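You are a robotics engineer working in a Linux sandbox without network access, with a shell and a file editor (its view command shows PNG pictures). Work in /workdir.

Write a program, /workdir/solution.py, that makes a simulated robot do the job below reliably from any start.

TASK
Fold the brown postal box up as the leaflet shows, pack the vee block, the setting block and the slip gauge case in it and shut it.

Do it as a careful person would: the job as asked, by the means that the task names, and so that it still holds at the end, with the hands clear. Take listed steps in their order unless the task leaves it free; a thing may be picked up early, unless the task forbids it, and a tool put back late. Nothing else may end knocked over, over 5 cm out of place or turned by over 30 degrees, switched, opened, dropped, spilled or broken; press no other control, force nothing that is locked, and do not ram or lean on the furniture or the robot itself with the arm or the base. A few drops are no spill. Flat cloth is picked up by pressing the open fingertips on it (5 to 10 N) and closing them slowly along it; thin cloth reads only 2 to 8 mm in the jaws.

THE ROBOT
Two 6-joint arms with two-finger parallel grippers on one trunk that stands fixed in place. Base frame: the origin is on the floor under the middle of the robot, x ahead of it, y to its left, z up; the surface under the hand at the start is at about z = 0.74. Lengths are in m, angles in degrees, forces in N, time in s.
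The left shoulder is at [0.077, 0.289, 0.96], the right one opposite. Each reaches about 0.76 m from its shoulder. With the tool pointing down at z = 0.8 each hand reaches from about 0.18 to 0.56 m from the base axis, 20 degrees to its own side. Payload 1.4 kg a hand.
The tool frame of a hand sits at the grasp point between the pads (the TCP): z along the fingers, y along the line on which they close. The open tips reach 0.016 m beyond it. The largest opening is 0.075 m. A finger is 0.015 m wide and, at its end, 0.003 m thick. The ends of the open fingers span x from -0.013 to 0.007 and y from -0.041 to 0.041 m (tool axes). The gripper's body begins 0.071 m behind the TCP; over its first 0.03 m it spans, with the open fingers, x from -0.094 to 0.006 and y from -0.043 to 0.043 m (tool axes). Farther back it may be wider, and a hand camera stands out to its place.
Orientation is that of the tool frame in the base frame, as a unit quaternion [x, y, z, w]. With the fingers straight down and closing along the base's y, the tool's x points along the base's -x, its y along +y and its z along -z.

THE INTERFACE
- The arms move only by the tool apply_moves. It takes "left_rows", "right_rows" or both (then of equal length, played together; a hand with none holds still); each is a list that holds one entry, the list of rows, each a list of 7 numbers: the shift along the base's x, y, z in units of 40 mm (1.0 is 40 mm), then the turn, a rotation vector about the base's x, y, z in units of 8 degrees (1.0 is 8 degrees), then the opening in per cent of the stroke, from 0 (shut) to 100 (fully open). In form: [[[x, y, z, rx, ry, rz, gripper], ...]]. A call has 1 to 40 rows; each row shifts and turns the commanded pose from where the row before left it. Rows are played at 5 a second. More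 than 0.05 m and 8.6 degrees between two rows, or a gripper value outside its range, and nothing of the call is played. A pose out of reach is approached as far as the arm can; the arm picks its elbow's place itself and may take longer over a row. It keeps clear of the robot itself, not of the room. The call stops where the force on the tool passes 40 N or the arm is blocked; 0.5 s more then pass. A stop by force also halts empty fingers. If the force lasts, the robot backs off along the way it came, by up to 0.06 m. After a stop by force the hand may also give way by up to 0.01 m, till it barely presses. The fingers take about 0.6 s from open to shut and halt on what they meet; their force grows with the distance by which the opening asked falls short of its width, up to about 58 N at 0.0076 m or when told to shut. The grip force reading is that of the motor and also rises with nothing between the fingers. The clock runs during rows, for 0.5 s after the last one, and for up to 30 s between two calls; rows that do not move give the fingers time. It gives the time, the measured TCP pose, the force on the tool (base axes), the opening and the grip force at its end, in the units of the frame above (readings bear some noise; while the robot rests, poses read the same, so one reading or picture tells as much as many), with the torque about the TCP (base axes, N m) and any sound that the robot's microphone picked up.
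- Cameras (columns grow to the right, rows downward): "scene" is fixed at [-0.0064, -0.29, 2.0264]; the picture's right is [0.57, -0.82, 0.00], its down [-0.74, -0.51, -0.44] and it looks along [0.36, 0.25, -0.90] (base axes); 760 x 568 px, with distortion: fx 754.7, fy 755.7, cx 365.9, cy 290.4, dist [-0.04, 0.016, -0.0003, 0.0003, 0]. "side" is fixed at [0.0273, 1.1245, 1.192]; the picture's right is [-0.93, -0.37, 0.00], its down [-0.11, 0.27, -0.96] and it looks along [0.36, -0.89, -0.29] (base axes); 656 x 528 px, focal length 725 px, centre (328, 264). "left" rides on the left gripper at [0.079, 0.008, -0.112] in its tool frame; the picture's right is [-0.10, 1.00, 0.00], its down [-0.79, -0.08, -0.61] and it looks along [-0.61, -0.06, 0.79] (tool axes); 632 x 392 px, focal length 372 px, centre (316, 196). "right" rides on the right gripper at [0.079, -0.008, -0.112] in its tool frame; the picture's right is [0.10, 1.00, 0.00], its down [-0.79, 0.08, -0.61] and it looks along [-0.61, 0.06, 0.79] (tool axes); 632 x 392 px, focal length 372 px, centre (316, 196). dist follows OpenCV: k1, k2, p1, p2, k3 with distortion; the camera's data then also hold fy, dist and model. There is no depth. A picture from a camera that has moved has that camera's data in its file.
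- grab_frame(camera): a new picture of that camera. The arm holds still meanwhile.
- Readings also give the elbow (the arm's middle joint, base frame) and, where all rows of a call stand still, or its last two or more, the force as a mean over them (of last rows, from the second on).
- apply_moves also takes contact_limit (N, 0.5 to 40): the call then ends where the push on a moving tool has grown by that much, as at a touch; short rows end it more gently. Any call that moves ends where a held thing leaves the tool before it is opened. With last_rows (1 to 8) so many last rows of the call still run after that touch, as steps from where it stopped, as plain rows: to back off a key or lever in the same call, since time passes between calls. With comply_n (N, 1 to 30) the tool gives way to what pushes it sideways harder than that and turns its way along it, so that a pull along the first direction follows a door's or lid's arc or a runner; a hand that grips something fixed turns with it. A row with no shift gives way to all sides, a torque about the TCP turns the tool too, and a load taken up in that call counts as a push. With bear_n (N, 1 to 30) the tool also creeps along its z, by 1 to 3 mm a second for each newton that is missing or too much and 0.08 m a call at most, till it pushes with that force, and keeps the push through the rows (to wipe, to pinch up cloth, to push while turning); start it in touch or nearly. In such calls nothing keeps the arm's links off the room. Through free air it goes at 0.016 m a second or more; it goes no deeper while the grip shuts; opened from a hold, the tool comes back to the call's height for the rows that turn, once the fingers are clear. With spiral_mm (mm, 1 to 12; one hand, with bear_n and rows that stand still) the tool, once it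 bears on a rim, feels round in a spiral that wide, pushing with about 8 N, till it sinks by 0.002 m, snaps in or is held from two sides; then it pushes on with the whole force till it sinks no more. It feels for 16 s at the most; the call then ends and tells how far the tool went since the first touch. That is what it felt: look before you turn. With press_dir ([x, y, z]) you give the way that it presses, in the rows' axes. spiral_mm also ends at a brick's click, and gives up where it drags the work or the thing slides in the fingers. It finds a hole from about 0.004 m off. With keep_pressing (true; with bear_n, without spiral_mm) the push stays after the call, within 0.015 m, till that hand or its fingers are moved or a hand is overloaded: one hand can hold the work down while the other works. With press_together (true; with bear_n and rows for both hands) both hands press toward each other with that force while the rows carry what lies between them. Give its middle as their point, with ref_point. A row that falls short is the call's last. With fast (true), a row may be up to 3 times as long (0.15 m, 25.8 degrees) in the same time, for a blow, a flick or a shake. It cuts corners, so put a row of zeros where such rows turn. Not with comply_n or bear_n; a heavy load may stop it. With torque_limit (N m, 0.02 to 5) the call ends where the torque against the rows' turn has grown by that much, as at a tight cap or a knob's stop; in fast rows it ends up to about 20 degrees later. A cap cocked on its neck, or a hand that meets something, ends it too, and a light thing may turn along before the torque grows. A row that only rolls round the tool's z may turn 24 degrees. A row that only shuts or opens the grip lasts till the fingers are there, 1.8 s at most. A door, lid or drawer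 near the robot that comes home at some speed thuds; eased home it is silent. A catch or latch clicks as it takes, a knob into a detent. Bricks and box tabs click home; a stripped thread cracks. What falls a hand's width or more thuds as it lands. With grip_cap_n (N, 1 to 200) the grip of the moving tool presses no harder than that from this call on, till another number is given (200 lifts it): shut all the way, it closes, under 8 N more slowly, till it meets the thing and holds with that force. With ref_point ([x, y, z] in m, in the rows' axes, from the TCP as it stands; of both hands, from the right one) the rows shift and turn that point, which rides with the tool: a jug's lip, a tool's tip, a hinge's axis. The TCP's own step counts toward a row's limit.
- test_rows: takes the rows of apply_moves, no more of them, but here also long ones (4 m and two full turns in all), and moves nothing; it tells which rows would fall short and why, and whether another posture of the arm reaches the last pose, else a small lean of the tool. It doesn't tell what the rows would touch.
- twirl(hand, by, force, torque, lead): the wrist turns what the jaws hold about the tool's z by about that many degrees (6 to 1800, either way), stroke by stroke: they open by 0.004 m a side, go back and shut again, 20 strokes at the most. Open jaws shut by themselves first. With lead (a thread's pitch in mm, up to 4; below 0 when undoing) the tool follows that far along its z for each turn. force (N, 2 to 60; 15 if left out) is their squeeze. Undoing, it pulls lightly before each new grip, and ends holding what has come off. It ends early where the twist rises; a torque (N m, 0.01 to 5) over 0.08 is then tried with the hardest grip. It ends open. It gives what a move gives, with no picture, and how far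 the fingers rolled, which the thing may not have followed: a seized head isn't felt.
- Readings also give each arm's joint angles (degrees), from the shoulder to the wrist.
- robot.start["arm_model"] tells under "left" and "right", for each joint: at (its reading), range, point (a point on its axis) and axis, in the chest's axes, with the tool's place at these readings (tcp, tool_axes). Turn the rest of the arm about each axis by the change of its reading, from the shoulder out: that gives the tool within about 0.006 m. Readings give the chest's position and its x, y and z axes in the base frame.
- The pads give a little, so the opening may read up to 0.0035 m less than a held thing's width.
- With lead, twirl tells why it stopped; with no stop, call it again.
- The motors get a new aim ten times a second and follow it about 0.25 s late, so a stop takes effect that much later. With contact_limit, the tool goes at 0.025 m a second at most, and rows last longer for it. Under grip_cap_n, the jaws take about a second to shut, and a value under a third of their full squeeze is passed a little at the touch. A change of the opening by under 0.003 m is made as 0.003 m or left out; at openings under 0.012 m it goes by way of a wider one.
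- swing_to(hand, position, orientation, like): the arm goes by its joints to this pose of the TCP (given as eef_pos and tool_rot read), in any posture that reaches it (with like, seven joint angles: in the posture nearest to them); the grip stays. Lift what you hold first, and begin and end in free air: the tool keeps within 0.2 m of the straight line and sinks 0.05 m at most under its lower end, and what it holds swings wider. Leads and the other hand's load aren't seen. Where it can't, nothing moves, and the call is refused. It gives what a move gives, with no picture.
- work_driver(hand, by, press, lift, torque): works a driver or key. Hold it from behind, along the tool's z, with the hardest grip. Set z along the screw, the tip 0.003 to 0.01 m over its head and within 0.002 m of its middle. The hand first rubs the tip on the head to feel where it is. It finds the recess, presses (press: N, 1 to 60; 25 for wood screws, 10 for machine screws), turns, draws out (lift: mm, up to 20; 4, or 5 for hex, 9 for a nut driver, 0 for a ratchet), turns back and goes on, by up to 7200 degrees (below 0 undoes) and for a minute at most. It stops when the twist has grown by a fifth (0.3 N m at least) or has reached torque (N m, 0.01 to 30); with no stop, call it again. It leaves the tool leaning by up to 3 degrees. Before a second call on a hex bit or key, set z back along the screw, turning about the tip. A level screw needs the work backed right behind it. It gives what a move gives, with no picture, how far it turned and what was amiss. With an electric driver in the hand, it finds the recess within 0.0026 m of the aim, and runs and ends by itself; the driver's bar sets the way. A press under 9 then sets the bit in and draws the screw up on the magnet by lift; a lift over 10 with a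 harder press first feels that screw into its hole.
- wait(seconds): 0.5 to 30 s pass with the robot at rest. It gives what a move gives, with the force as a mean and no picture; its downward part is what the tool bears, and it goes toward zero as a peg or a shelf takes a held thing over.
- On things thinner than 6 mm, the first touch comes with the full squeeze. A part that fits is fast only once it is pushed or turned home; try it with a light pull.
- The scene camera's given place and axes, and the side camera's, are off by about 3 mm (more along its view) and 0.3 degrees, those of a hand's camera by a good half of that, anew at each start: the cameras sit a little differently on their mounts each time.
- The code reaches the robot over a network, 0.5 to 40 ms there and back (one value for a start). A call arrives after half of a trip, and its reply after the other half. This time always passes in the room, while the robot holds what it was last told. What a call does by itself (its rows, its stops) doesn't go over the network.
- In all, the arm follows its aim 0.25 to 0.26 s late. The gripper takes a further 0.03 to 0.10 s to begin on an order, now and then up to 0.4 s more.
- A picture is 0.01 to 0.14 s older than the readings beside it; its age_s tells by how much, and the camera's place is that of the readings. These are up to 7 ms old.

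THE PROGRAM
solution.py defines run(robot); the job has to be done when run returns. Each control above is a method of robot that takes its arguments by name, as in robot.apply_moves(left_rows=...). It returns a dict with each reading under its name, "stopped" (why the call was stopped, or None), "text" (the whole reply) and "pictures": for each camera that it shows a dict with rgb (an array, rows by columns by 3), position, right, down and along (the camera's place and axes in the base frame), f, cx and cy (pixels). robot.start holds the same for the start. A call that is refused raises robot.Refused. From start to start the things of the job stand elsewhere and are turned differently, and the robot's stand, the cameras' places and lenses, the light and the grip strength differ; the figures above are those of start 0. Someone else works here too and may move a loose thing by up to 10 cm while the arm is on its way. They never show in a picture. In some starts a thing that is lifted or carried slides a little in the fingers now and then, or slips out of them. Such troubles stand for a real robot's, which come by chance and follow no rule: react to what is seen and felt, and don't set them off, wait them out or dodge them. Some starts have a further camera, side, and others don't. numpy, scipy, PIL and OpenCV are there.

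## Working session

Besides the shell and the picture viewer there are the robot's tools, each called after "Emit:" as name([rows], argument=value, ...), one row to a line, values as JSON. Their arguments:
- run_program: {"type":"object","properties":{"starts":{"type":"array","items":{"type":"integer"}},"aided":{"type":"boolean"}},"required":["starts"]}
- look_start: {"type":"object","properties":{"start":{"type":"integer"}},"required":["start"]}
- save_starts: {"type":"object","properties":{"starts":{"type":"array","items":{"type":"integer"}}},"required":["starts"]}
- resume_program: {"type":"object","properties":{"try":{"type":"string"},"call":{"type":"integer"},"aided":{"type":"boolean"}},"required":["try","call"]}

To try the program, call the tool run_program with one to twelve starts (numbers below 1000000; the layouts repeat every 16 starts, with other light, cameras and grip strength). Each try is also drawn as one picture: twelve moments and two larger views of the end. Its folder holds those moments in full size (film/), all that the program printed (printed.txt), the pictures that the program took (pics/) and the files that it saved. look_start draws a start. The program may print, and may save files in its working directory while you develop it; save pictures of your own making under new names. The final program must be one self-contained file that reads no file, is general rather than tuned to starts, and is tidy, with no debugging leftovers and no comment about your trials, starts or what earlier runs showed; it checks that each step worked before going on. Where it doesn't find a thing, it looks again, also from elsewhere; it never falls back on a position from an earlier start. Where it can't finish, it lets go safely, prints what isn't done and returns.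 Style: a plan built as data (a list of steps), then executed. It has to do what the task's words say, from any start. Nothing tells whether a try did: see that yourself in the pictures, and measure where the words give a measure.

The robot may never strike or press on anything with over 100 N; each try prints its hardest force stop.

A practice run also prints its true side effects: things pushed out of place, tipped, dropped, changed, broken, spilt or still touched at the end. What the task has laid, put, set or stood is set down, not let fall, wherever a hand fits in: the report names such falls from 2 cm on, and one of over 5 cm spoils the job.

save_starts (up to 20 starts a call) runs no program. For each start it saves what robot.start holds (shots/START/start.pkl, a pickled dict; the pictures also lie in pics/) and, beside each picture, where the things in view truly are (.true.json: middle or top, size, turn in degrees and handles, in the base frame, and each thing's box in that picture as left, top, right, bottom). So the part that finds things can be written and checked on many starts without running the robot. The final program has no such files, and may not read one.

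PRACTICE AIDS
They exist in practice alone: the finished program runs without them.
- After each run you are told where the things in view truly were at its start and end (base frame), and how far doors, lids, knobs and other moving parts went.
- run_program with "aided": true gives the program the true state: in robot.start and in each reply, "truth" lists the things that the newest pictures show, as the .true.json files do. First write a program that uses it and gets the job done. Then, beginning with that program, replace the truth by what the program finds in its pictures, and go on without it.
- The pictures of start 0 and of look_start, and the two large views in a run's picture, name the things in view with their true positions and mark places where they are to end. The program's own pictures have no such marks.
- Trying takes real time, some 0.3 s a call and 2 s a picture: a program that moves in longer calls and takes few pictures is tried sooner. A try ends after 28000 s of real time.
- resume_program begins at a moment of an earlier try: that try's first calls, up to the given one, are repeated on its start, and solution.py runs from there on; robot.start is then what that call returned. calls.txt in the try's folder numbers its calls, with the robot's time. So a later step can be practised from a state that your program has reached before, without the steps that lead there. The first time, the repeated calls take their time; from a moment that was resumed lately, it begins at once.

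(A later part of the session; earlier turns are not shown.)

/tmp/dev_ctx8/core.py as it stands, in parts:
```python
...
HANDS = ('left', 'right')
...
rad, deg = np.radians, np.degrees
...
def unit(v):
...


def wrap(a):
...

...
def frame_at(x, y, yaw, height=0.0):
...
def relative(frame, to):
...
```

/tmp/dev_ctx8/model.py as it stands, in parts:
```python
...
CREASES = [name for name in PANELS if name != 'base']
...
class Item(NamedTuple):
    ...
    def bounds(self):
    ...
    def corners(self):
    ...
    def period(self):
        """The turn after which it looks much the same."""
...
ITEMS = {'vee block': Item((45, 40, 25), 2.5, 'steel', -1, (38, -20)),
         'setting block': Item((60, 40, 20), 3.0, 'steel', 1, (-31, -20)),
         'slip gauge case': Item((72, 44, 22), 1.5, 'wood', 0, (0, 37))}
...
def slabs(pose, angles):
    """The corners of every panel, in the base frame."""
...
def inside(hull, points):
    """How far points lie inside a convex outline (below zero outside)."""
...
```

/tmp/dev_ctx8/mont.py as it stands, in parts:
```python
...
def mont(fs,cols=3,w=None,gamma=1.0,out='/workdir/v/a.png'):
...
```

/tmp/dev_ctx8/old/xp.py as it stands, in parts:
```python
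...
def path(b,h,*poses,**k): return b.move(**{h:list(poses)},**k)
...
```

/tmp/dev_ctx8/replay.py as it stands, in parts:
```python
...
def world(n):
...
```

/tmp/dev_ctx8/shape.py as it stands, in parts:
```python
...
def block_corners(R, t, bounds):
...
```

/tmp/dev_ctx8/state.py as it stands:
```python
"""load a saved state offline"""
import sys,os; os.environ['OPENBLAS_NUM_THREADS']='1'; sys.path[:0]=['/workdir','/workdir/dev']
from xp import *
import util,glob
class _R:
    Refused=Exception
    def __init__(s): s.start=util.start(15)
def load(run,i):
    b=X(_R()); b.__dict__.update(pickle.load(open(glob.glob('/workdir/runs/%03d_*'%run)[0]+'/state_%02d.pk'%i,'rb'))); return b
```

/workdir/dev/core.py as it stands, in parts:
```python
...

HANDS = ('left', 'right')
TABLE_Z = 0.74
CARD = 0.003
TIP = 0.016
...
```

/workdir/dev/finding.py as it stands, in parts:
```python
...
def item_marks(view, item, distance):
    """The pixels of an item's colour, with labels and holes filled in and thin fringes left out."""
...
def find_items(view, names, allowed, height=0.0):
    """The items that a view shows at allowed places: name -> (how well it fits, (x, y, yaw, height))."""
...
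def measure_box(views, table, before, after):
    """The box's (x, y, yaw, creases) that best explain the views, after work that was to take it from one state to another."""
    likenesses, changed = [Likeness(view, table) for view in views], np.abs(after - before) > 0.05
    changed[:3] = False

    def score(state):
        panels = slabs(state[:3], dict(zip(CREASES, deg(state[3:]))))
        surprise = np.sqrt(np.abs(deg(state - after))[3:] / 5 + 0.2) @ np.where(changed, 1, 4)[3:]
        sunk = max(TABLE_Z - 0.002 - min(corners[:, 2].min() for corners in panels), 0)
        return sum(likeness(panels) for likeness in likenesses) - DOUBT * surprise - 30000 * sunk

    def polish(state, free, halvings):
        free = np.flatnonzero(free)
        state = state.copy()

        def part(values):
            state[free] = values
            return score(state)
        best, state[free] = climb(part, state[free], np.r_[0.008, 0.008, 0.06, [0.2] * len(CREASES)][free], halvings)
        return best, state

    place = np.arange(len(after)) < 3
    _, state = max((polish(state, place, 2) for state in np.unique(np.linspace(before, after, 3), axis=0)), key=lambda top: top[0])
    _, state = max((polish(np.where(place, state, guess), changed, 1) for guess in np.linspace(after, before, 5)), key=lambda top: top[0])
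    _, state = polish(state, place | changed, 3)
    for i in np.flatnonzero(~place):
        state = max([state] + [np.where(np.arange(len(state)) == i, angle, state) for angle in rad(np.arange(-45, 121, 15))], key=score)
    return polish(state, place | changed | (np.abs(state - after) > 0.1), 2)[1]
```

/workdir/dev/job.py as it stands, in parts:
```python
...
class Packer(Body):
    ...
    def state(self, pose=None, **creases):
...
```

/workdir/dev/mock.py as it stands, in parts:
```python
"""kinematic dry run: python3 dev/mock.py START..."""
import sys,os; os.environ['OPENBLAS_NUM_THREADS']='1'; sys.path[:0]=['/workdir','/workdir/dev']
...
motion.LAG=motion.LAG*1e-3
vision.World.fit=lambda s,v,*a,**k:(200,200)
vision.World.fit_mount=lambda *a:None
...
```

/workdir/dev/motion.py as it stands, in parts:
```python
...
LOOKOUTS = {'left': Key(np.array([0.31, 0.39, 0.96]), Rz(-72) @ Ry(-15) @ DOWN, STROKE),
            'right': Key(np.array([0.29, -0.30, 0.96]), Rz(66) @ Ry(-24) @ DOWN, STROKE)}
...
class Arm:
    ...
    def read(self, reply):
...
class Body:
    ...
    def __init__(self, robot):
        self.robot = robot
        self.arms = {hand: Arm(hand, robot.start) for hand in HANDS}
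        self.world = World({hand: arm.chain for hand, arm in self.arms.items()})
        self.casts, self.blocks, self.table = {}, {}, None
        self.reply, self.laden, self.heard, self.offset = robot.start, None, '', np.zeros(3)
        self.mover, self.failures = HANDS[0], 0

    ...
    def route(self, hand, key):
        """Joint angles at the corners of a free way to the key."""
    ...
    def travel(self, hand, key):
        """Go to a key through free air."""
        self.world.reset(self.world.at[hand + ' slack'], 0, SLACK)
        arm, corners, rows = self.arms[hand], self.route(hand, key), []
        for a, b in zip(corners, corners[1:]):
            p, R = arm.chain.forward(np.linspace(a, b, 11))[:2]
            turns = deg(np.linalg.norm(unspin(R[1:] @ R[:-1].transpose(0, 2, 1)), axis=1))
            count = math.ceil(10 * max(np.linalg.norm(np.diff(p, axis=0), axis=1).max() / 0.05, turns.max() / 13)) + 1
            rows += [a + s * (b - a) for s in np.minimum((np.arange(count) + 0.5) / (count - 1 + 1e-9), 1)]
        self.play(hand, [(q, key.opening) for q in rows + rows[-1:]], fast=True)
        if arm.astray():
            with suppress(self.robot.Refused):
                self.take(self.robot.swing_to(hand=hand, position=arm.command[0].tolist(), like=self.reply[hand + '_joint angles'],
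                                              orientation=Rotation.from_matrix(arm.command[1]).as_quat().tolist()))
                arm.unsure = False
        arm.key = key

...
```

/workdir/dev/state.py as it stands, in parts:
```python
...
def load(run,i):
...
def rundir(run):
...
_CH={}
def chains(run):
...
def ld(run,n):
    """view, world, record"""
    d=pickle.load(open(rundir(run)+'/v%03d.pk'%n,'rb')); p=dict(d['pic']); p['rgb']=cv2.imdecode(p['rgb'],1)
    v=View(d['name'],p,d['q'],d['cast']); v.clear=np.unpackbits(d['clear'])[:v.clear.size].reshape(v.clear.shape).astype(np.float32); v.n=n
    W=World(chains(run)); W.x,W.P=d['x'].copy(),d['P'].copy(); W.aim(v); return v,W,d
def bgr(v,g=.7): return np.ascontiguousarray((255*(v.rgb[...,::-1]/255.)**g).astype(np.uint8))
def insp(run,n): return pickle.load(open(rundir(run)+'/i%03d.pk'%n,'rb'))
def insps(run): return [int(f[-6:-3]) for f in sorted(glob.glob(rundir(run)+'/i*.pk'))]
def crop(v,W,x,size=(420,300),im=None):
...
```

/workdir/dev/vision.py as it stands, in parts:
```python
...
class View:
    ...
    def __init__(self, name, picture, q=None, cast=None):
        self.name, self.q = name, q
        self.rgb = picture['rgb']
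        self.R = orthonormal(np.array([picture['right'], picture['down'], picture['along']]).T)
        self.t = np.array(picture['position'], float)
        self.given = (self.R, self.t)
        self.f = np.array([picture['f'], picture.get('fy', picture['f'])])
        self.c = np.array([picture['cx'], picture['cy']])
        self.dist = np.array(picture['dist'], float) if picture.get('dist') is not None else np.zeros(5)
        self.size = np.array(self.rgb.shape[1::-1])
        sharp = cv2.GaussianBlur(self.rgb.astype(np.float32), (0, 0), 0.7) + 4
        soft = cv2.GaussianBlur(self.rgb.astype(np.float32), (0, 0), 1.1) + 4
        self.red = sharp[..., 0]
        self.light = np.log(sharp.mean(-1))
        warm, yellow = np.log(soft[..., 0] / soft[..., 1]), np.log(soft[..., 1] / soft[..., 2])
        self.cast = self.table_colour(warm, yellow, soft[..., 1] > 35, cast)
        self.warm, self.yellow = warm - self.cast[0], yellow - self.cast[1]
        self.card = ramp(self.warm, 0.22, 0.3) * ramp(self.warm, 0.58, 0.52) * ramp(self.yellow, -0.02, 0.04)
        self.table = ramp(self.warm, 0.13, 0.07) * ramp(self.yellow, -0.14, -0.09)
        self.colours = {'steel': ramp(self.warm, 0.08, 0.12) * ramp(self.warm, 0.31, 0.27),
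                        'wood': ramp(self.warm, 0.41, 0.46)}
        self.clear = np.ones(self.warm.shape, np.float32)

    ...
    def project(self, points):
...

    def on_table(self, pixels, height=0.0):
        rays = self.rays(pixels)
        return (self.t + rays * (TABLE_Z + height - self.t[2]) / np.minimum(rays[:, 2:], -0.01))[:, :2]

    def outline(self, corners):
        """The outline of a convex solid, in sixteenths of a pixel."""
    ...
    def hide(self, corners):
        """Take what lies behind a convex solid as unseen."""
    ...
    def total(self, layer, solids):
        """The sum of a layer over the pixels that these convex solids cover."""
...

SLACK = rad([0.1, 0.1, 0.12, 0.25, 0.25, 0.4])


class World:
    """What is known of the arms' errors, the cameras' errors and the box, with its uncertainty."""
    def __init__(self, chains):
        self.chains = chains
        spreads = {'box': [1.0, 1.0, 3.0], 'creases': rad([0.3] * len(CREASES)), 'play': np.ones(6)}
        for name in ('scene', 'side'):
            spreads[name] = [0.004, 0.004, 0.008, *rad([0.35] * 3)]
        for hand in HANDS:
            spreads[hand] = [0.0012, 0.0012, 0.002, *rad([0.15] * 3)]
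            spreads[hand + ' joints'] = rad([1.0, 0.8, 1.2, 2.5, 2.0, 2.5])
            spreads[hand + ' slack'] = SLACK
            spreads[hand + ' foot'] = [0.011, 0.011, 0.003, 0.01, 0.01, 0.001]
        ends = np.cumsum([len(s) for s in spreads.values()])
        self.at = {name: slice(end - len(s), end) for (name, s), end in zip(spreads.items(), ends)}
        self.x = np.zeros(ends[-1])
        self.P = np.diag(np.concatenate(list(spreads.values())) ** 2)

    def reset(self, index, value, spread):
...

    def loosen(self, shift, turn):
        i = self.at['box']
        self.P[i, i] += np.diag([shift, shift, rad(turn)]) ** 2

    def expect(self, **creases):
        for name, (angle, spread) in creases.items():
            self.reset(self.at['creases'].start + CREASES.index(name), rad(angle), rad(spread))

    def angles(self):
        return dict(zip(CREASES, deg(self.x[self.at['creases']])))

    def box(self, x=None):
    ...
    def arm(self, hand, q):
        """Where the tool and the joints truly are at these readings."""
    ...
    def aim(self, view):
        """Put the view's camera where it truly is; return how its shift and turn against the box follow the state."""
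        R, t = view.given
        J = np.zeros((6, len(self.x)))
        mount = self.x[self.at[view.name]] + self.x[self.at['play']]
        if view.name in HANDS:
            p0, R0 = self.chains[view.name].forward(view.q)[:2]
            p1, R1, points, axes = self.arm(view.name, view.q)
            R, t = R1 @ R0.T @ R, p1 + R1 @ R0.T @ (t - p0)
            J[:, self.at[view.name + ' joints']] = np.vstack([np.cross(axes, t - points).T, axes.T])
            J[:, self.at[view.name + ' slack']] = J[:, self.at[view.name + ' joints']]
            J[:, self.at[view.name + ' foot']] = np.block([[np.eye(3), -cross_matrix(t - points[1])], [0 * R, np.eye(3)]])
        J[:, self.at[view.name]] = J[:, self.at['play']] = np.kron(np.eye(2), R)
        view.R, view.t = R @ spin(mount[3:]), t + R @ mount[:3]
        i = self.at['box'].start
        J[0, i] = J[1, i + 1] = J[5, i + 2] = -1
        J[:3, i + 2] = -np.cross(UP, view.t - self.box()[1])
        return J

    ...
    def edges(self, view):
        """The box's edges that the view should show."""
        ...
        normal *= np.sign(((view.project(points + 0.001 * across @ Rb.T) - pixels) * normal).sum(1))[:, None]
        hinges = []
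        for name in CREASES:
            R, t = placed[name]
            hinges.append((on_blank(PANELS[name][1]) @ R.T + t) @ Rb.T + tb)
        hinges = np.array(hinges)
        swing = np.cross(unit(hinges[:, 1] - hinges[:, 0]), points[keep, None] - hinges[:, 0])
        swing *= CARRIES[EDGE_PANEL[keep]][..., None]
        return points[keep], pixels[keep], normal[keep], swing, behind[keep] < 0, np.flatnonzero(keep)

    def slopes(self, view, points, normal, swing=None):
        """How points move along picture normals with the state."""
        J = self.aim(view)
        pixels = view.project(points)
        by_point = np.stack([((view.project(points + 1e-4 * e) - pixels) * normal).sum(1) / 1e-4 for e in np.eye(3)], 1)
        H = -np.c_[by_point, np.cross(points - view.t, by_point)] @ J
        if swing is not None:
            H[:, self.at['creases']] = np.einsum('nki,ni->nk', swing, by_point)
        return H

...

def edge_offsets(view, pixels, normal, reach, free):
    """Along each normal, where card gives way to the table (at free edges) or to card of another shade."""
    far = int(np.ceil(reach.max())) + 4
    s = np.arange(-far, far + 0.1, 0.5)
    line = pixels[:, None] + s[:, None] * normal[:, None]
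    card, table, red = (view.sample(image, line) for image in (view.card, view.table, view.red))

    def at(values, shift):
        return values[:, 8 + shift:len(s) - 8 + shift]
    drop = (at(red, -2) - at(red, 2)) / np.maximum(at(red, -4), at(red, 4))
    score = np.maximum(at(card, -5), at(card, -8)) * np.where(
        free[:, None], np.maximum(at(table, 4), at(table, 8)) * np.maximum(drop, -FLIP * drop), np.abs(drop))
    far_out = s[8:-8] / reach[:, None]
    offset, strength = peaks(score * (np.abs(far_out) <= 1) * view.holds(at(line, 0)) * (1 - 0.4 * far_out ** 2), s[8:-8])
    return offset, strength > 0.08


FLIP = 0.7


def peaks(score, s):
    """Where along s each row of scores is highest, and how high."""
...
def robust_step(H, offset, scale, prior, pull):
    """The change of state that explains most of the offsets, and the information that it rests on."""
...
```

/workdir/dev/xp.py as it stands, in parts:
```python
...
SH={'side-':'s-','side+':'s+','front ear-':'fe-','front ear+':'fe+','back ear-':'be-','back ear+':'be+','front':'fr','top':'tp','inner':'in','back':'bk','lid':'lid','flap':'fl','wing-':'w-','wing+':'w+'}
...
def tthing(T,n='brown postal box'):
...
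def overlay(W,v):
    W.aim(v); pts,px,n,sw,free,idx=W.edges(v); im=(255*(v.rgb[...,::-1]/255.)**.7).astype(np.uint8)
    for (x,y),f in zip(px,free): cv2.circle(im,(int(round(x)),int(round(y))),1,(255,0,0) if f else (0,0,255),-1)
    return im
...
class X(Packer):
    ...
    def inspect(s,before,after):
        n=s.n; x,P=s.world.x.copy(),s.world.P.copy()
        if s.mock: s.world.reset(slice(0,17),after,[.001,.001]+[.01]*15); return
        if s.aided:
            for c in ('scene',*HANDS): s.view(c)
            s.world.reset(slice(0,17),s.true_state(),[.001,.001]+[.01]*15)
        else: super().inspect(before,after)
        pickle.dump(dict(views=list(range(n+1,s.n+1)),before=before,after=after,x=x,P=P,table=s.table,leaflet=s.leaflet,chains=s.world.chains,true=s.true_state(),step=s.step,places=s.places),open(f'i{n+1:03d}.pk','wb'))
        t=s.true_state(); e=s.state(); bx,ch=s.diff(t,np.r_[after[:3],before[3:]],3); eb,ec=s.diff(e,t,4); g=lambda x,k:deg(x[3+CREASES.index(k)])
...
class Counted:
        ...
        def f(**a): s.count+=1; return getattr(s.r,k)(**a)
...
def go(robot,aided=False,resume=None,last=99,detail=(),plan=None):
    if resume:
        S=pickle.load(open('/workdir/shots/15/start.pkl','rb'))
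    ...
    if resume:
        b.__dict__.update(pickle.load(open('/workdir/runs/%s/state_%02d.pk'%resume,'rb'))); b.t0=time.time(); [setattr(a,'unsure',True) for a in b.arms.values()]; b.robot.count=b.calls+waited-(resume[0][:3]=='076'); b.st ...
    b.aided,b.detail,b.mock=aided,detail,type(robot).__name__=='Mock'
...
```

```bash
cd /workdir; python3 - <<'E'
s=open('dev/vision.py').read()
a=s.index("        spreads = {'box'"); b=s.index("        ends = np.cumsum")
s=s[:a]+'''        spreads = {'box': [1.0, 1.0, 3.0], 'creases': rad([0.3] * len(CREASES)), 'scene': [0.004, 0.004, 0.008, *rad([0.35] * 3)]}
        spreads.update({camera + ' play': PLAY for camera in CAMERAS})
        for hand in HANDS:
            spreads[hand] = [0.0012, 0.0012, 0.002, *rad([0.15] * 3)]
            spreads[hand + ' joints'] = rad([1.0, 0.8, 1.2, 2.5, 2.0, 2.5])
            spreads[hand + ' slack'] = spreads[hand + ' lookout'] = SLACK
            spreads[hand + ' foot'] = [0.011, 0.011, 0.003, 0.01, 0.01, 0.001]
'''+s[b:]
s=s.replace("SLACK = rad([0.1, 0.1, 0.12, 0.25, 0.25, 0.4])","SLACK = rad([0.1, 0.1, 0.12, 0.25, 0.25, 0.4])\nPLAY = np.repeat([0.0004, 0.0015], 3)")
a=s.index("    def expect("); b=s.index("    def angles(")
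s=s[:a]+'''    def slacken(self, hand, waiting):
        """An arm sags differently in each new posture, but at its lookout as it did there before."""
        slack, usual = self.at[hand + ' slack'], self.at[hand + ' lookout']
        self.reset(slack, 0, SLACK)
        if waiting:
            self.x[slack], self.P[slack] = self.x[usual], self.P[usual]
            self.P[:, slack] = self.P[:, usual]
            self.P[slack, slack] += np.diag(0.1 * SLACK) ** 2

'''+s[b:]
s=s.replace("self.x[self.at['play']]","self.x[self.at[view.name + ' play']]").replace("J[:, self.at['play']]","J[:, self.at[view.name + ' play']]")
a=s.index("    def slopes("); b=s.index("def edge_offsets")
s=s[:a]+'''    def compare(self, view, width):
        """For each edge in view: how it moves with the state, how far off it is found, how far it was sought, whether
        it was found, and whether it is seen against the table."""
        J = self.aim(view)
        points, pixels, normal, swing, free = self.edges(view)
        by_point = np.stack([((view.project(points + 1e-4 * e) - pixels) * normal).sum(1) / 1e-4 for e in np.eye(3)], 1)
        H = -np.c_[by_point, np.cross(points - view.t, by_point)] @ J
        H[:, self.at['creases']] = np.einsum('nki,ni->nk', swing, by_point)
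        reach = np.clip(width * np.sqrt(((H @ self.P) * H).sum(1)), 3, 60)
        offset, found = edge_offsets(view, pixels, normal, reach, free)
        return H, offset, reach, found & (free | (reach < INNER)), free

    def fit(self, *views):
        """Pull the model's edges onto the pictures' and learn from it. Returns the share of its outline that agrees."""
        for view in views:
            self.reset(self.at[view.name + ' play'], 0, PLAY)
        x0, prior = self.x.copy(), np.linalg.inv(self.P)
        for width in (2.5, 2.5, 2, 1.5, 1.1, 0.75, 0.5, 0.3, 0.15, 0, 0):
            H, offset, reach, found, free = map(np.concatenate, zip(*[self.compare(view, width) for view in views]))
            step, information = robust_step(H[found], offset[found], 0.38 * reach[found], prior, x0 - self.x)
            self.x += step
        self.P = np.linalg.inv(information)
        self.P = (self.P + self.P.T) / 2
        for view in views:
            self.aim(view)
        return ((found & free & (np.abs(offset) < 2)).sum() + 5) / (free.sum() + 5)


INNER = 12


'''+s[b:]
s=s.replace("behind[keep] < 0, np.flatnonzero(keep)","behind[keep] < 0").replace("int(np.ceil(reach.max())) + 4","int(np.ceil(reach.max(initial=3))) + 4")
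open('dev/vision.py','w').write(s)
s=open('dev/core.py').read()
s=s.replace("HANDS = ('left', 'right')\n","HANDS = ('left', 'right')\nCAMERAS = ('scene', *HANDS)\n")
open('dev/core.py','w').write(s)
s=open('dev/motion.py').read()
s=s.replace("self.world.reset(self.world.at[hand + ' slack'], 0, SLACK)\n        arm, corners, rows = self.arms[hand], self.route(hand, key), []","arm, corners, rows = self.arms[hand], self.route(hand, key), []\n        self.world.slacken(hand, key is LOOKOUTS[hand])")
open('dev/motion.py','w').write(s)
s=open('dev/finding.py').read()
s=s.replace("np.abs(after - before) > 0.05","after != before")
open('dev/finding.py','w').write(s)
s=open('dev/xp.py').read()
s=s.replace("pts,px,n,sw,free,idx=W.edges(v)","pts,px,n,sw,free=W.edges(v)")
s=s.replace("LOG=[]\n",'''def world(chains,x,P):
    """a World from saved x, P, also of the old layout"""
    W=World(chains)
    if len(x)==len(W.x): W.x,W.P=x.copy(),P.copy(); return W
    old=['play','scene','side']+[h+k for h in HANDS for k in ('',' joints',' slack',' foot')]; a=list(range(17)); b=list(range(17))
    for i,k in enumerate(old):
        if k in W.at: a+=range(17+6*i,23+6*i); b+=range(W.at[k].start,W.at[k].stop)
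    W.x[b]=x[a]; W.P[np.ix_(b,b)]=P[np.ix_(a,a)]; return W
""")''' .replace('""")',''))
s=s.replace("b.t0=time.time(); [setattr","b.world=world(b.world.chains,b.world.x,b.world.P); b.t0=time.time(); [setattr")
open('dev/xp.py','w').write(s)
s=open('dev/state.py').read()
s=s.replace("W=World(chains(run)); W.x,W.P=d['x'].copy(),d['P'].copy(); W.aim(v)","W=world(chains(run),d['x'],d['P']); W.aim(v)")
open('dev/state.py','w').write(s)
s=open('dev/mock.py').read()
s=s.replace("lambda s,v,*a,**k:(200,200)","lambda *a:1")
open('dev/mock.py','w').write(s)
E
cat > /tmp/ev.py <<'E'
import sys; sys.path.insert(0,'/workdir/dev')
from state import *
import finding,vision
cv2.setNumThreads(1)
S0,S1=1.0,5
def one(runs):
  out=[]; W=None
  for run in (runs if isinstance(runs,list) else [runs]):
   for n in insps(run):
    I=insp(run,n); t0=time.time()
    if W is None: W=world(I['chains'],I['x'],I['P']); W.x[:17]=I['before']
    before=W.x[:17].copy(); after=np.where(I['after']!=I['before'],I['after'],before); after[:3]=before[:3]+(I['after']-I['before'])[:3]
    for h in HANDS: W.slacken(h,True)
    views=[ld(run,k)[0] for k in I['views']]
    for v in views:
        W.aim(v)
        for nm,p in I['places'].items(): v.hide(block_corners(*frame_at(*p),ITEMS[nm].bounds()*1.15))
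        if I['leaflet']: v.hide(block_corners(*I['leaflet']))
    s=measure_box(views,I['table'],before,after)
    W.reset(slice(0,17),s,np.r_[.003,.003,.02,rad(np.where(s!=before,S1,S0))[3:]])
    ag=W.fit(*views)
    out.append((run,n,I['step'],I['true'],s,W.x[:17].copy(),ag,time.time()-t0))
  return out
def show(R,lim=6):
    last=None
    def err(x,t):
        d=deg(x-t)[3:]; d[2]+=d[1]; d[1]=0; return d
    for run,n,step,t,s,e,ag,dt in R:
        bad=[i for i in range(14) if abs(err(e,t)[i])>lim and (last is None or abs(err(e,t)[i]-last[i])>3)]; last=err(e,t)
        T=deg(t[3:]); T[2]+=T[1]
        if bad or ag<.7: print(run,n,step[:20],'|',*[f'{SH[CREASES[i]]}{T[i]:.0f}:{err(s,t)[i]:+.0f}{err(e,t)[i]:+.0f}' for i in bad],'| %.2f'%ag)
    print('rms',np.sqrt(np.mean([err(r[4],r[3])**2 for r in R],0)),'\n   ',np.sqrt(np.mean([err(r[5],r[3])**2 for r in R],0)),'time %.1f agree %.2f'%(np.mean([r[-1] for r in R]),np.mean([r[-2] for r in R])))
if __name__=='__main__':
    from multiprocessing import get_context
    runs=eval(sys.argv[1])
    for a in sys.argv[2:]: exec(a,finding.__dict__); exec(a,vision.__dict__); exec(a)
    with get_context('fork').Pool(2) as p: R=sum(p.map(one,runs,1),[])
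    pickle.dump(R,open('/tmp/ev.pk','wb')); show(R)
E
cp /tmp/ev.py dev/ev.py; time python3 dev/ev.py '[(87,13),(87,0),(87,2),(87,6),70,84,85]'
```

```text
(87, 13) 106 fold the side- over | s-70:-7-7 | 0.95
(87, 13) 182 roll the inner wall  | fe-90:-8-8 | 0.84
(87, 13) 226 pack the vee block | in179:+23+34 | 0.78
(87, 13) 254 shut the lid | be+89:-11-10 be-89:-9-9 | 0.80
(87, 0) 13 lift the back ear- | be-1:+20+11 | 0.93
(87, 0) 121 roll the inner wall  | in179:-1-8 | 0.91
(87, 0) 177 shut the lid | be+91:-7-7 be-91:-11-11 | 0.85
(87, 2) 18 lift the back ear- | | 0.69
(87, 2) 30 haul the side- up | | 0.63
(87, 2) 34 fold the side- over | fe--5:+6+6 | 0.62
(87, 2) 38 crease the side- | | 0.66
(87, 2) 42 lift the front ear+ | | 0.65
(87, 2) 46 haul the side+ up | | 0.64
(87, 2) 50 fold the side+ over | | 0.63
(87, 2) 54 crease the side+ | | 0.60
84 87 roll the inner wall  | fe-90:-7-7 | 0.92
84 115 crease the wing- | w-94:+3+14 | 0.81
84 146 pack the setting blo | | 0.70
85 159 shut the lid | in179:+17+11 fl50:+9+11 | 0.68
85 164 shut the lid | | 0.70
85 168 shut the lid | fl10:+32+32 | 0.69
85 172 shut the lid | fl-12:+77+75 | 0.70
85 176 shut the lid | fl-7:+16+9 | 0.78
rms [1.9 0.  7.1 2.8 3.4 6.9 2.3 2.7 3.5 5.  2.2 3.1 1.7 3.9] 
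    [1.4 0.  7.2 1.8 2.  6.6 2.  2.5 3.6 5.1 2.1 2.8 1.7 4.2] time 1.6 agree 0.84
real	2m17.044s
user	4m21.533s
sys	0m1.238s
```

```bash
cd /workdir; cat > dev/evshow.py <<'E'
import sys; sys.path.insert(0,'/workdir/dev')
from state import *
R={(r[0],r[1]):r for r in pickle.load(open('/tmp/ev.pk','rb'))}
ims=[]
for run,n in eval(sys.argv[1]):
    I=insp(run,n); r=R[run,n]
    for k in I['views']:
        v,W,d=ld(run,k); W.reset(slice(0,17),r[5],[.003,.003,.01]+[.002]*14); a=W.fit(v)
        im=overlay(W,v); im[v.clear<.5]//=2; im=crop(v,W,r[5],im=im); cv2.putText(im,'%.2f'%a,(4,16),0,.6,(0,255,255)); ims.append(im)
mont(ims,3)
E
python3 dev/evshow.py '[((87,2),34),(84,115),(85,172)]'
```

```text
(no output)
```

View /workdir/v/a.png

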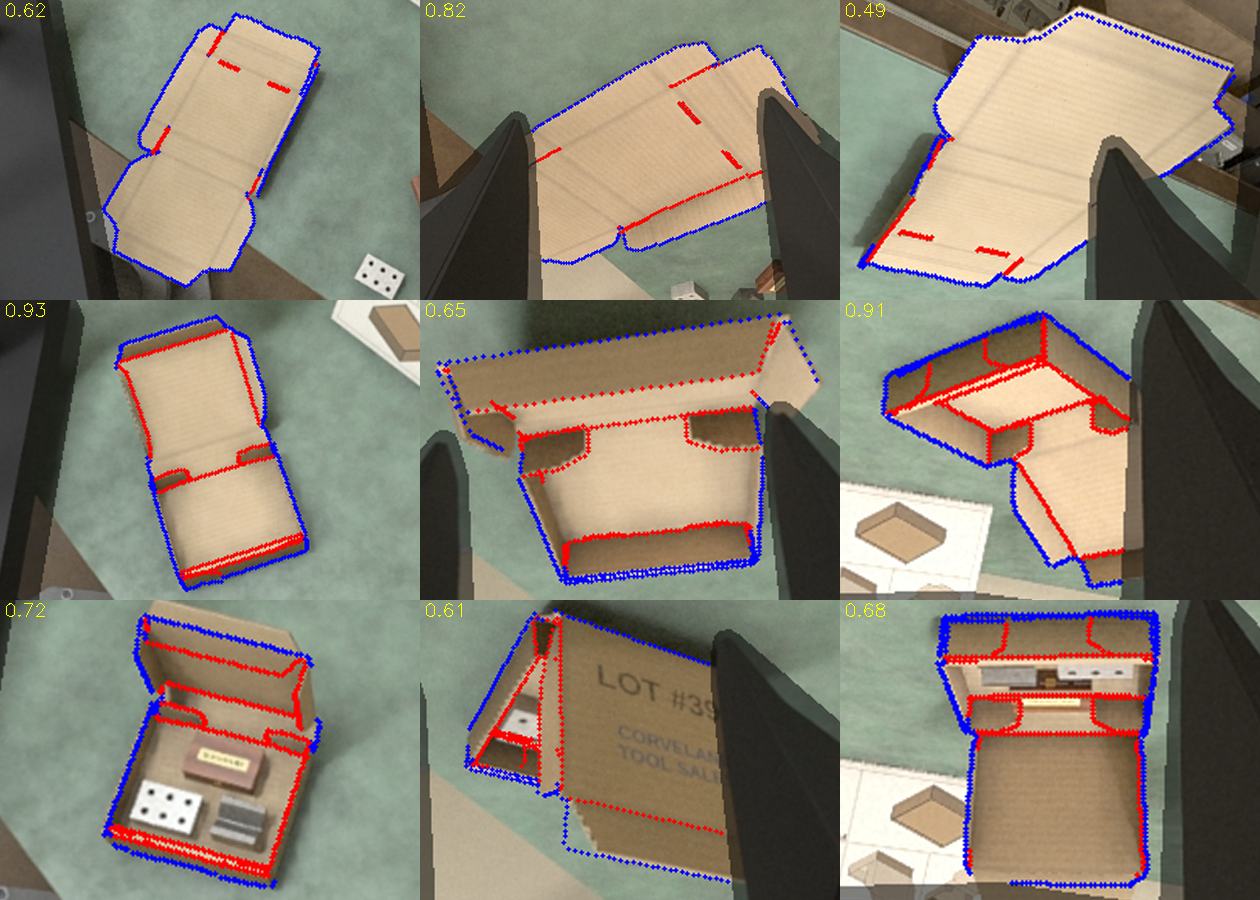

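```bash
cd /workdir; python3 - <<'E'
s=open('dev/vision.py').read()
s=s.replace("        self.chains = chains\n","        self.chains, self.table = chains, None\n")
s=s.replace("""        by_point = np.stack([((view.project(points + 1e-4""","""        free &= inside(self.table, view.beyond(points)) > 0.01
        by_point = np.stack([((view.project(points + 1e-4""")
s=s.replace("""    def on_table(self, pixels, height=0.0):
        rays = self.rays(pixels)
        return (self.t + rays * (TABLE_Z + height - self.t[2]) / np.minimum(rays[:, 2:], -0.01))[:, :2]
""","""    def beyond(self, points, height=0.0):
        \"\"\"The places on the table that are seen in line with these points.\"\"\"
        rays = points - self.t
        return (self.t + rays * (TABLE_Z + height - self.t[2]) / np.minimum(rays[:, 2:], -0.002))[:, :2]

    def on_table(self, pixels, height=0.0):
        return self.beyond(self.t + self.rays(pixels), height)
""")
s=s.replace("""    def loosen(self, shift, turn):
        i = self.at['box']
        self.P[i, i] += np.diag([shift, shift, rad(turn)]) ** 2
""","""    def doubt(self, state, shift, bend):
        \"\"\"Take the box's (x, y, yaw, creases) as known only this well; panels that lie flat are known better.\"\"\"
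        bend = np.where(np.abs(state[3:]) < rad(4), 0.3, bend)
        self.reset(slice(0, len(state)), state, np.r_[shift, shift, 7 * shift, rad(bend)])
""")
s=s.replace("(reach < INNER)","(reach < 12)").replace("INNER = 12\n\n\n","").replace("-FLIP * drop","-0.7 * drop").replace("FLIP = 0.7\n\n\n","")
open('dev/vision.py','w').write(s)
s=open('dev/motion.py').read()
s=s.replace("self.casts, self.blocks, self.table = {}, {}, None","self.casts, self.blocks = {}, {}").replace("self.table","self.world.table")
open('dev/motion.py','w').write(s)
s=open('dev/job.py').read()
s=s.replace("self.table","self.world.table")
open('dev/job.py','w').write(s)
s=open('dev/xp.py').read()
s=s.replace("def world(chains,x,P):","def world(chains,x,P,table):").replace("W=World(chains)\n","W=World(chains); W.table=table\n").replace("b.world.x,b.world.P);","b.world.x,b.world.P,getattr(b.world,'table',getattr(b,'table',0)));").replace("table=s.table","table=s.world.table")
open('dev/xp.py','w').write(s)
s=open('dev/state.py').read()
s=s.replace("['chains']\n    return _CH[run]","\n    return _CH[run]['chains']").replace("d['x'],d['P'])","d['x'],d['P'],_CH[run]['table'])")
open('dev/state.py','w').write(s)
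s=open('dev/ev.py').read()
s=s.replace("I['x'],I['P'])","I['x'],I['P'],I['table'])").replace("W.reset(slice(0,17),s,np.r_[.003,.003,.02,rad(np.where(s!=before,S1,S0))[3:]])","W.doubt(s,.003,np.where(s!=before,S1,S0)[3:])")
open('dev/ev.py','w').write(s)
E
cat > /tmp/a.py <<'E'
import sys; sys.path.insert(0,'/workdir/dev')
from state import *
cv2.setNumThreads(1)
def one(run):
    o=[]
    for n in insps(run):
        v,W,d=ld(run,n-1)
        if v.name=='scene' or 'pack' in d['step']: continue
        x,P=W.x.copy(),W.P.copy()
        def tip():
            p,R=W.arm(v.name,v.q)[:2]; return relative((R,p+TIP*R[:,2]),W.box())[1]*1000
        W.P[:3,:3]+=np.diag([.001,.001,.009])**2; a=W.fit(v); t0=tip()
        rng=np.random.default_rng(n); s=x[:17].copy(); s[3:]+=rad(rng.normal(0,1,14))*np.where(abs(s[3:])>.1,3,.5); s[:2]+=rng.normal(0,.0015,2)
        W.x,W.P=x.copy(),P.copy(); W.doubt(s,.002,2); b=W.fit(v); t1=tip()
        s[:2]+=.035*unit(rng.normal(0,1,2)); W.x,W.P=x.copy(),P.copy(); W.doubt(s,.002,2); c=W.fit(v)
        o.append((a,b,c,*(t1-t0),n))
    return np.array(o)
from multiprocessing import get_context
runs=[(87,13),(87,0),(87,2),(87,6),70,84]
with get_context('fork').Pool(2) as p: R=p.map(one,runs,1)
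np.set_printoptions(precision=2)
for run,o in zip(runs,R): print(run,'agree',np.sort(o[:,1])[:4],'moved',np.sort(o[:,2])[-4:],'rms',np.sqrt((o[:,3:6]**2).mean(0)),'max',abs(o[:,3:6]).max(0),o[abs(o[:,3:6]).max(1).argmax(),6])
E
python3 /tmp/a.py
```

```text
(87, 13) agree [0.57 0.65 0.66 0.72] moved [0.39 0.41 0.42 0.46] rms [0.56 0.71 0.39] max [1.5  1.66 1.18] 118.0
(87, 0) agree [0.63 0.65 0.66 0.67] moved [0.26 0.3  0.35 0.49] rms [0.55 1.32 0.42] max [1.68 3.73 1.4 ] 125.0
(87, 2) agree [0.63 0.64 0.64 0.68] moved [0.29 0.35 0.41 0.46] rms [0.72 0.77 0.54] max [1.94 1.84 1.65] 93.0
(87, 6) agree [0.66 0.68 0.7  0.71] moved [0.37 0.41 0.43 0.48] rms [0.6  0.92 0.37] max [1.87 2.38 0.71] 82.0
70 agree [0.62 0.62 0.66 0.67] moved [0.28 0.31 0.32 0.59] rms [0.67 0.73 0.35] max [1.81 2.14 0.75] 54.0
84 agree [0.52 0.58 0.63 0.71] moved [0.13 0.18 0.25 0.26] rms [0.73 0.92 0.47] max [1.95 1.87 0.77] 103.0
```

```bash
cd /workdir; python3 - <<'E'
s=open('dev/vision.py').read()
s=s.replace(""" Returns the share of its outline that agrees.\"\"\"""",'"""')
s=s.replace("""        return ((found & free & (np.abs(offset) < 2)).sum() + 5) / (free.sum() + 5)
""","""
    def misfit(self, *views):
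        \"\"\"The share of the box in the pictures that is not where the model has it.\"\"\"
        panels, explained, card = slabs(self.x[self.at['box']], self.angles()), 0, 1
        for view in views:
            top = np.zeros(view.card.shape, np.uint8)
            rim = np.insert(np.linspace(self.table, np.roll(self.table, 1, 0), 40).reshape(-1, 2), 2, TABLE_Z, 1)
            cv2.fillConvexPoly(top, view.outline(rim[(rim - view.t) @ view.R[:, 2] > 0.02]), 1, shift=4)
            evidence = (view.card - view.table) * view.clear * cv2.erode(top, np.ones((13, 13)))
            explained, card = explained + view.total(evidence, panels), card + evidence[evidence > 0].sum()
        return 1 - explained / card
""")
s=s.replace("found & (free | (reach < 12)), free","found & (free | (reach < 12))").replace("H, offset, reach, found, free = map","H, offset, reach, found = map")
s=s.replace("""how far it was sought, whether
        it was found, and whether it is seen against the table.""","""how far it was sought, and whether it was found.""")
s=s.replace("""            top = np.zeros(view.card.shape, np.uint8)
            rim = np.insert(np.linspace(self.table, np.roll(self.table, 1, 0), 40).reshape(-1, 2), 2, TABLE_Z, 1)
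            cv2.fillConvexPoly(top, view.outline(rim[(rim - view.t) @ view.R[:, 2] > 0.02]), 1, shift=4)
            evidence = (view.card - view.table) * view.clear * cv2.erode(top, np.ones((13, 13)))
""","""            pixels = np.stack(np.meshgrid(*[np.arange(2, end, 4) for end in view.size]), -1)
            top = np.uint8(inside(self.table, view.on_table(pixels)) > 0.015).reshape(pixels.shape[:2])
            evidence = (view.card - view.table) * view.clear * cv2.resize(top, view.card.shape[::-1])
""")
open('dev/vision.py','w').write(s)
s=open('dev/ev.py').read()
s=s.replace("ag=W.fit(*views)","W.fit(*views); ag=1-W.misfit(*views)").replace("ag<.7","ag<.93")
open('dev/ev.py','w').write(s)
s=open('/tmp/a.py').read()
for k in 'abc': s=s.replace(f"{k}=W.fit(v)",f"W.fit(v); {k}=1-W.misfit(v)")
s=s.replace("        x,P=W.x","""        I=insp(run,n)
        for nm,p in I['places'].items(): v.hide(block_corners(*frame_at(*p),ITEMS[nm].bounds()*1.3))
        if I['leaflet']: v.hide(block_corners(*I['leaflet']))
        x,P=W.x""").replace("o[abs(o[:,3:6]).max(1).argmax(),6]","o[o[:,1].argmin(),6]")
open('/tmp/a.py','w').write(s)
E
python3 /tmp/a.py | cut -c1-100,128-
```

```text
(87, 13) agree [0.92 0.97 0.98 0.99] moved [0.95 0.95 0.97 0.98] rms [0.54 0.67 0.38] max [1.5  1.66
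(87, 0) agree [0.97 0.97 0.98 0.98] moved [0.88 0.9  0.94 0.94] rms [0.6  1.3  0.42] max [1.68 3.73 
(87, 2) agree [0.94 0.98 0.98 0.98] moved [0.85 0.88 0.9  0.94] rms [0.72 0.77 0.54] max [1.94 1.84 
(87, 6) agree [0.98 0.99 0.99 0.99] moved [0.87 0.9  0.93 0.99] rms [0.6  0.92 0.37] max [1.87 2.38 
70 agree [0.98 0.99 0.99 0.99] moved [0.86 0.87 0.87 0.98] rms [0.67 0.73 0.35] max [1.81 2.14 0.75]
84 agree [0.98 0.98 0.99 0.99] moved [0.77 0.77 0.78 0.8 ] rms [0.73 0.92 0.47] max [1.95 1.87 0.77]
```

```bash
cd /workdir; cat > dev/evitems.py <<'E'
import sys; sys.path.insert(0,'/workdir/dev')
from state import *
cv2.setNumThreads(1)
def one(a):
    run,n=a; v,W,d=ld(run,n); I=insp(run,insps(run)[0]); o=[]
    if n<12: return o
    for solid in slabs(W.x[:3],W.angles())+[block_corners(*I['leaflet'])]*bool(I['leaflet']): v.hide(solid)
    T={k:tthing(d['truth'],k) for k in ITEMS}; names=[k for k in ITEMS if T[k] is None or math.dist(T[k][:2],W.x[:2])>.08]
    F=find_items(v,names,lambda p:inside(W.table,p)>-.01)
    for k in names:
        if T[k] is None: continue
        c=put(frame_at(*T[k]),ITEMS[k].corners()); area=cv2.contourArea(v.outline(c))/256+1
        vis=v.total(v.clear,[c])/area if ((c-v.t)@v.R[:,2]>.05).all() else 0
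        e=math.dist(F[k][1][:2],T[k][:2]) if k in F else -1
        y=deg(wrap((F[k][1][2]-T[k][2])*2*np.pi/ITEMS[k].period()))*ITEMS[k].period()/2/np.pi if k in F else 0
        o.append((run,n,v.name,k,vis,math.dist(c[0],v.t),e,y,F[k][0] if k in F else 0))
    return o
if __name__=='__main__':
    from multiprocessing import get_context
    runs=eval(sys.argv[1])
    def views(r):
        skip={k for n in insps(r) for k in insp(r,n)['views'][1:]}
        return [n for n in (int(f[-6:-3]) for f in sorted(glob.glob(rundir(r)+'/v*.pk'))) if n not in skip]
    with get_context('fork').Pool(2) as p: R=sum(p.map(one,[(r,n) for r in runs for n in views(r)],4),[])
    for r in runs:
        for cam in (1,0):
            for k in ITEMS:
                S=[x for x in R if x[0]==r and (x[2]=='scene')==cam and x[3]==k]; V=[x for x in S if x[4]>.9 and (cam or x[5]<.45)]
                miss=[x[1] for x in V if x[6]<0]; wrong=[x[1] for x in S if x[6]>.025]; yaw=[x[1] for x in V if abs(x[7])>10 and x[6]<.025]
                if miss or wrong or yaw: print(r,['hand','scene'][cam],k,len(V),'miss',len(miss),miss[:5],'wrong',len(wrong),wrong[:5],'yaw',len(yaw),yaw[:4])
E
time python3 dev/evitems.py '[(87,13),(87,6),(87,0),(87,2),84]'
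```

```text
(87, 13) hand vee block 53 miss 7 [31, 35, 40, 45, 60] wrong 1 [22] yaw 17 [32, 36, 41, 44]
(87, 13) hand setting block 50 miss 0 [] wrong 1 [22] yaw 0 []
(87, 13) hand slip gauge case 23 miss 0 [] wrong 1 [22] yaw 0 []
(87, 6) hand vee block 33 miss 32 [67, 69, 71, 73, 75] wrong 0 [] yaw 0 []
(87, 6) hand slip gauge case 32 miss 8 [105, 107, 109, 111, 113] wrong 0 [] yaw 0 []
(87, 0) hand vee block 8 miss 1 [100] wrong 1 [140] yaw 1 [112]
84 scene slip gauge case 36 miss 14 [151, 155, 158, 161, 164] wrong 0 [] yaw 0 []
84 hand vee block 1 miss 1 [82] wrong 0 [] yaw 0 []
84 hand setting block 2 miss 0 [] wrong 1 [82] yaw 0 []
real	0m39.309s
user	1m15.144s
sys	0m1.958s
```

```bash
cd /workdir; cat > dev/showitems.py <<'E'
import sys; sys.path.insert(0,'/workdir/dev')
from state import *
ims=[]
for run,n,k in eval(sys.argv[1]):
    k=list(ITEMS)[k]; v,W,d=ld(run,n); I=insp(run,insps(run)[0])
    for solid in slabs(W.x[:3],W.angles())+[block_corners(*I['leaflet'])]*bool(I['leaflet']): v.hide(solid)
    c=put(frame_at(*tthing(d['truth'],k)),ITEMS[k].corners()); p=v.project(c); m=p.mean(0); s=max(np.ptp(p,axis=0))*2.6/210
    M=np.array([[1/s,0,105-m[0]/s],[0,1/s,105-m[1]/s]])
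    im=bgr(v); im[v.clear<.5,0]=200
    for nm,(f,q) in find_items(v,ITEMS,lambda p:inside(W.table,p)>-.01).items(): cv2.polylines(im,[v.outline(put(frame_at(*q),ITEMS[nm].corners()))],True,[(0,0,255),(0,255,0),(255,0,0)][list(ITEMS).index(nm)],1,shift=4)
    mk=np.uint8(255*np.dstack([v.table*.6,v.colours[ITEMS[k].colour],item_marks(v,ITEMS[k],1.15*(v.t[2]-TABLE_Z))]))
    ims+=[cv2.warpAffine(i,M,(210,210)) for i in (im,mk)]
mont(ims,6)
E
python3 dev/showitems.py '[((87,13),31,0),((87,13),32,0),((87,13),22,0),((87,6),67,0),((87,6),105,2),((87,0),100,0),((87,0),140,0),(84,82,0),(84,82,1)]'
```

```text
(no output)
```

View /workdir/v/a.png

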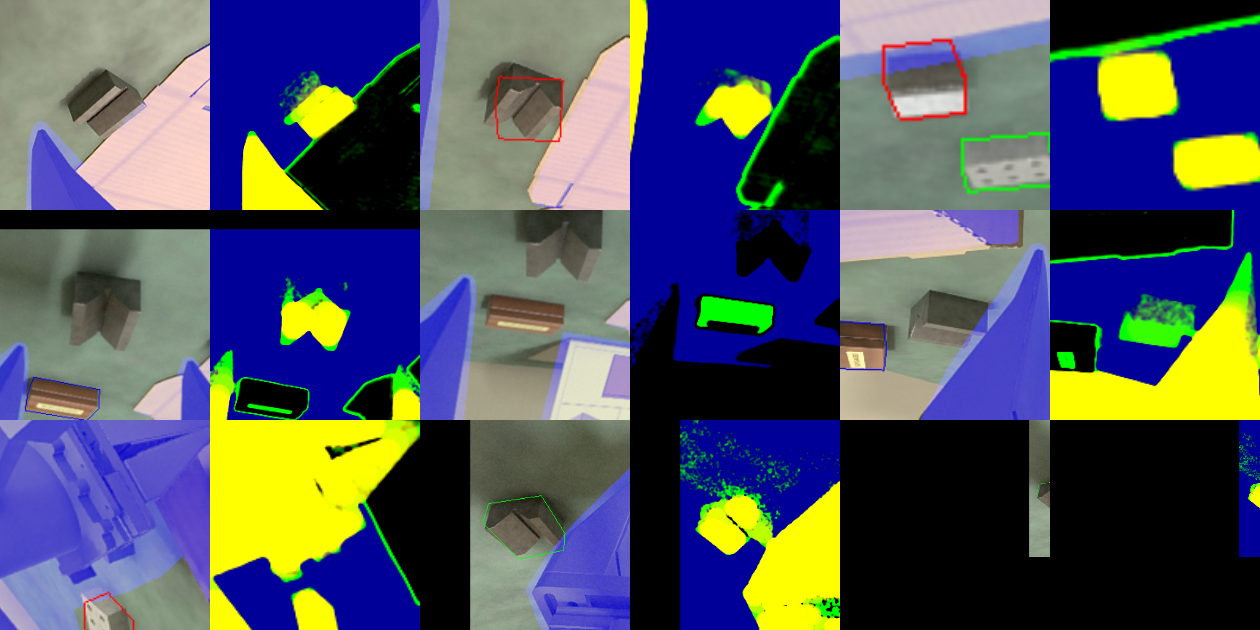

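```bash
cd /workdir; cat > /tmp/a.py <<'E'
import sys; sys.path.insert(0,'/workdir/dev')
from state import *
ims=[]
for run,n in [((87,6),67),((87,13),32),((87,13),31),((87,6),105)]:
    v,W,d=ld(run,n); k='vee block'; T=tthing(d['truth'],k)
    c=put(frame_at(*T),ITEMS[k].corners()); p=v.project(c); m=p.mean(0); s=max(np.ptp(p,axis=0))*1.5/310
    M=np.array([[1/s,0,155-m[0]/s],[0,1/s,155-m[1]/s]]); im=cv2.warpAffine(bgr(v,.5),M,(310,310),flags=cv2.INTER_CUBIC)
    prof=np.array([(-20,0),(20,0),(20,25),(17,25),(0,8),(-17,25),(-20,25)])
    for x in (-22.5,22.5):
        q=v.project(put(frame_at(*T),np.insert(prof*1.,0,x,1)/1000)); cv2.polylines(im,[np.int32(np.c_[q,np.ones(len(q))]@M.T)],True,(0,255,255),1)
    ims.append(im)
print([t for t in d['truth'] if t['name'] in ITEMS])
mont(ims,4)
E
python3 /tmp/a.py
```

```text
[{'name': 'vee block', 'centre': [0.534, 0.017, 0.752], 'size': [0.04, 0.045, 0.025], 'yaw': -32.0, 'tilt': 0, 'foot_top_z': [0.74, 0.765]}, {'name': 'setting block', 'centre': [0.544, -0.197, 0.75], 'size': [0.06, 0.04, 0.02], 'yaw': 86.0, 'tilt': 0, 'foot_top_z': [0.74, 0.76]}, {'name': 'slip gauge case', 'centre': [0.636, 0.139, 0.751], 'size': [0.072, 0.044, 0.022], 'yaw': 136.0, 'tilt': 0, 'foot_top_z': [0.74, 0.762]}]
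```

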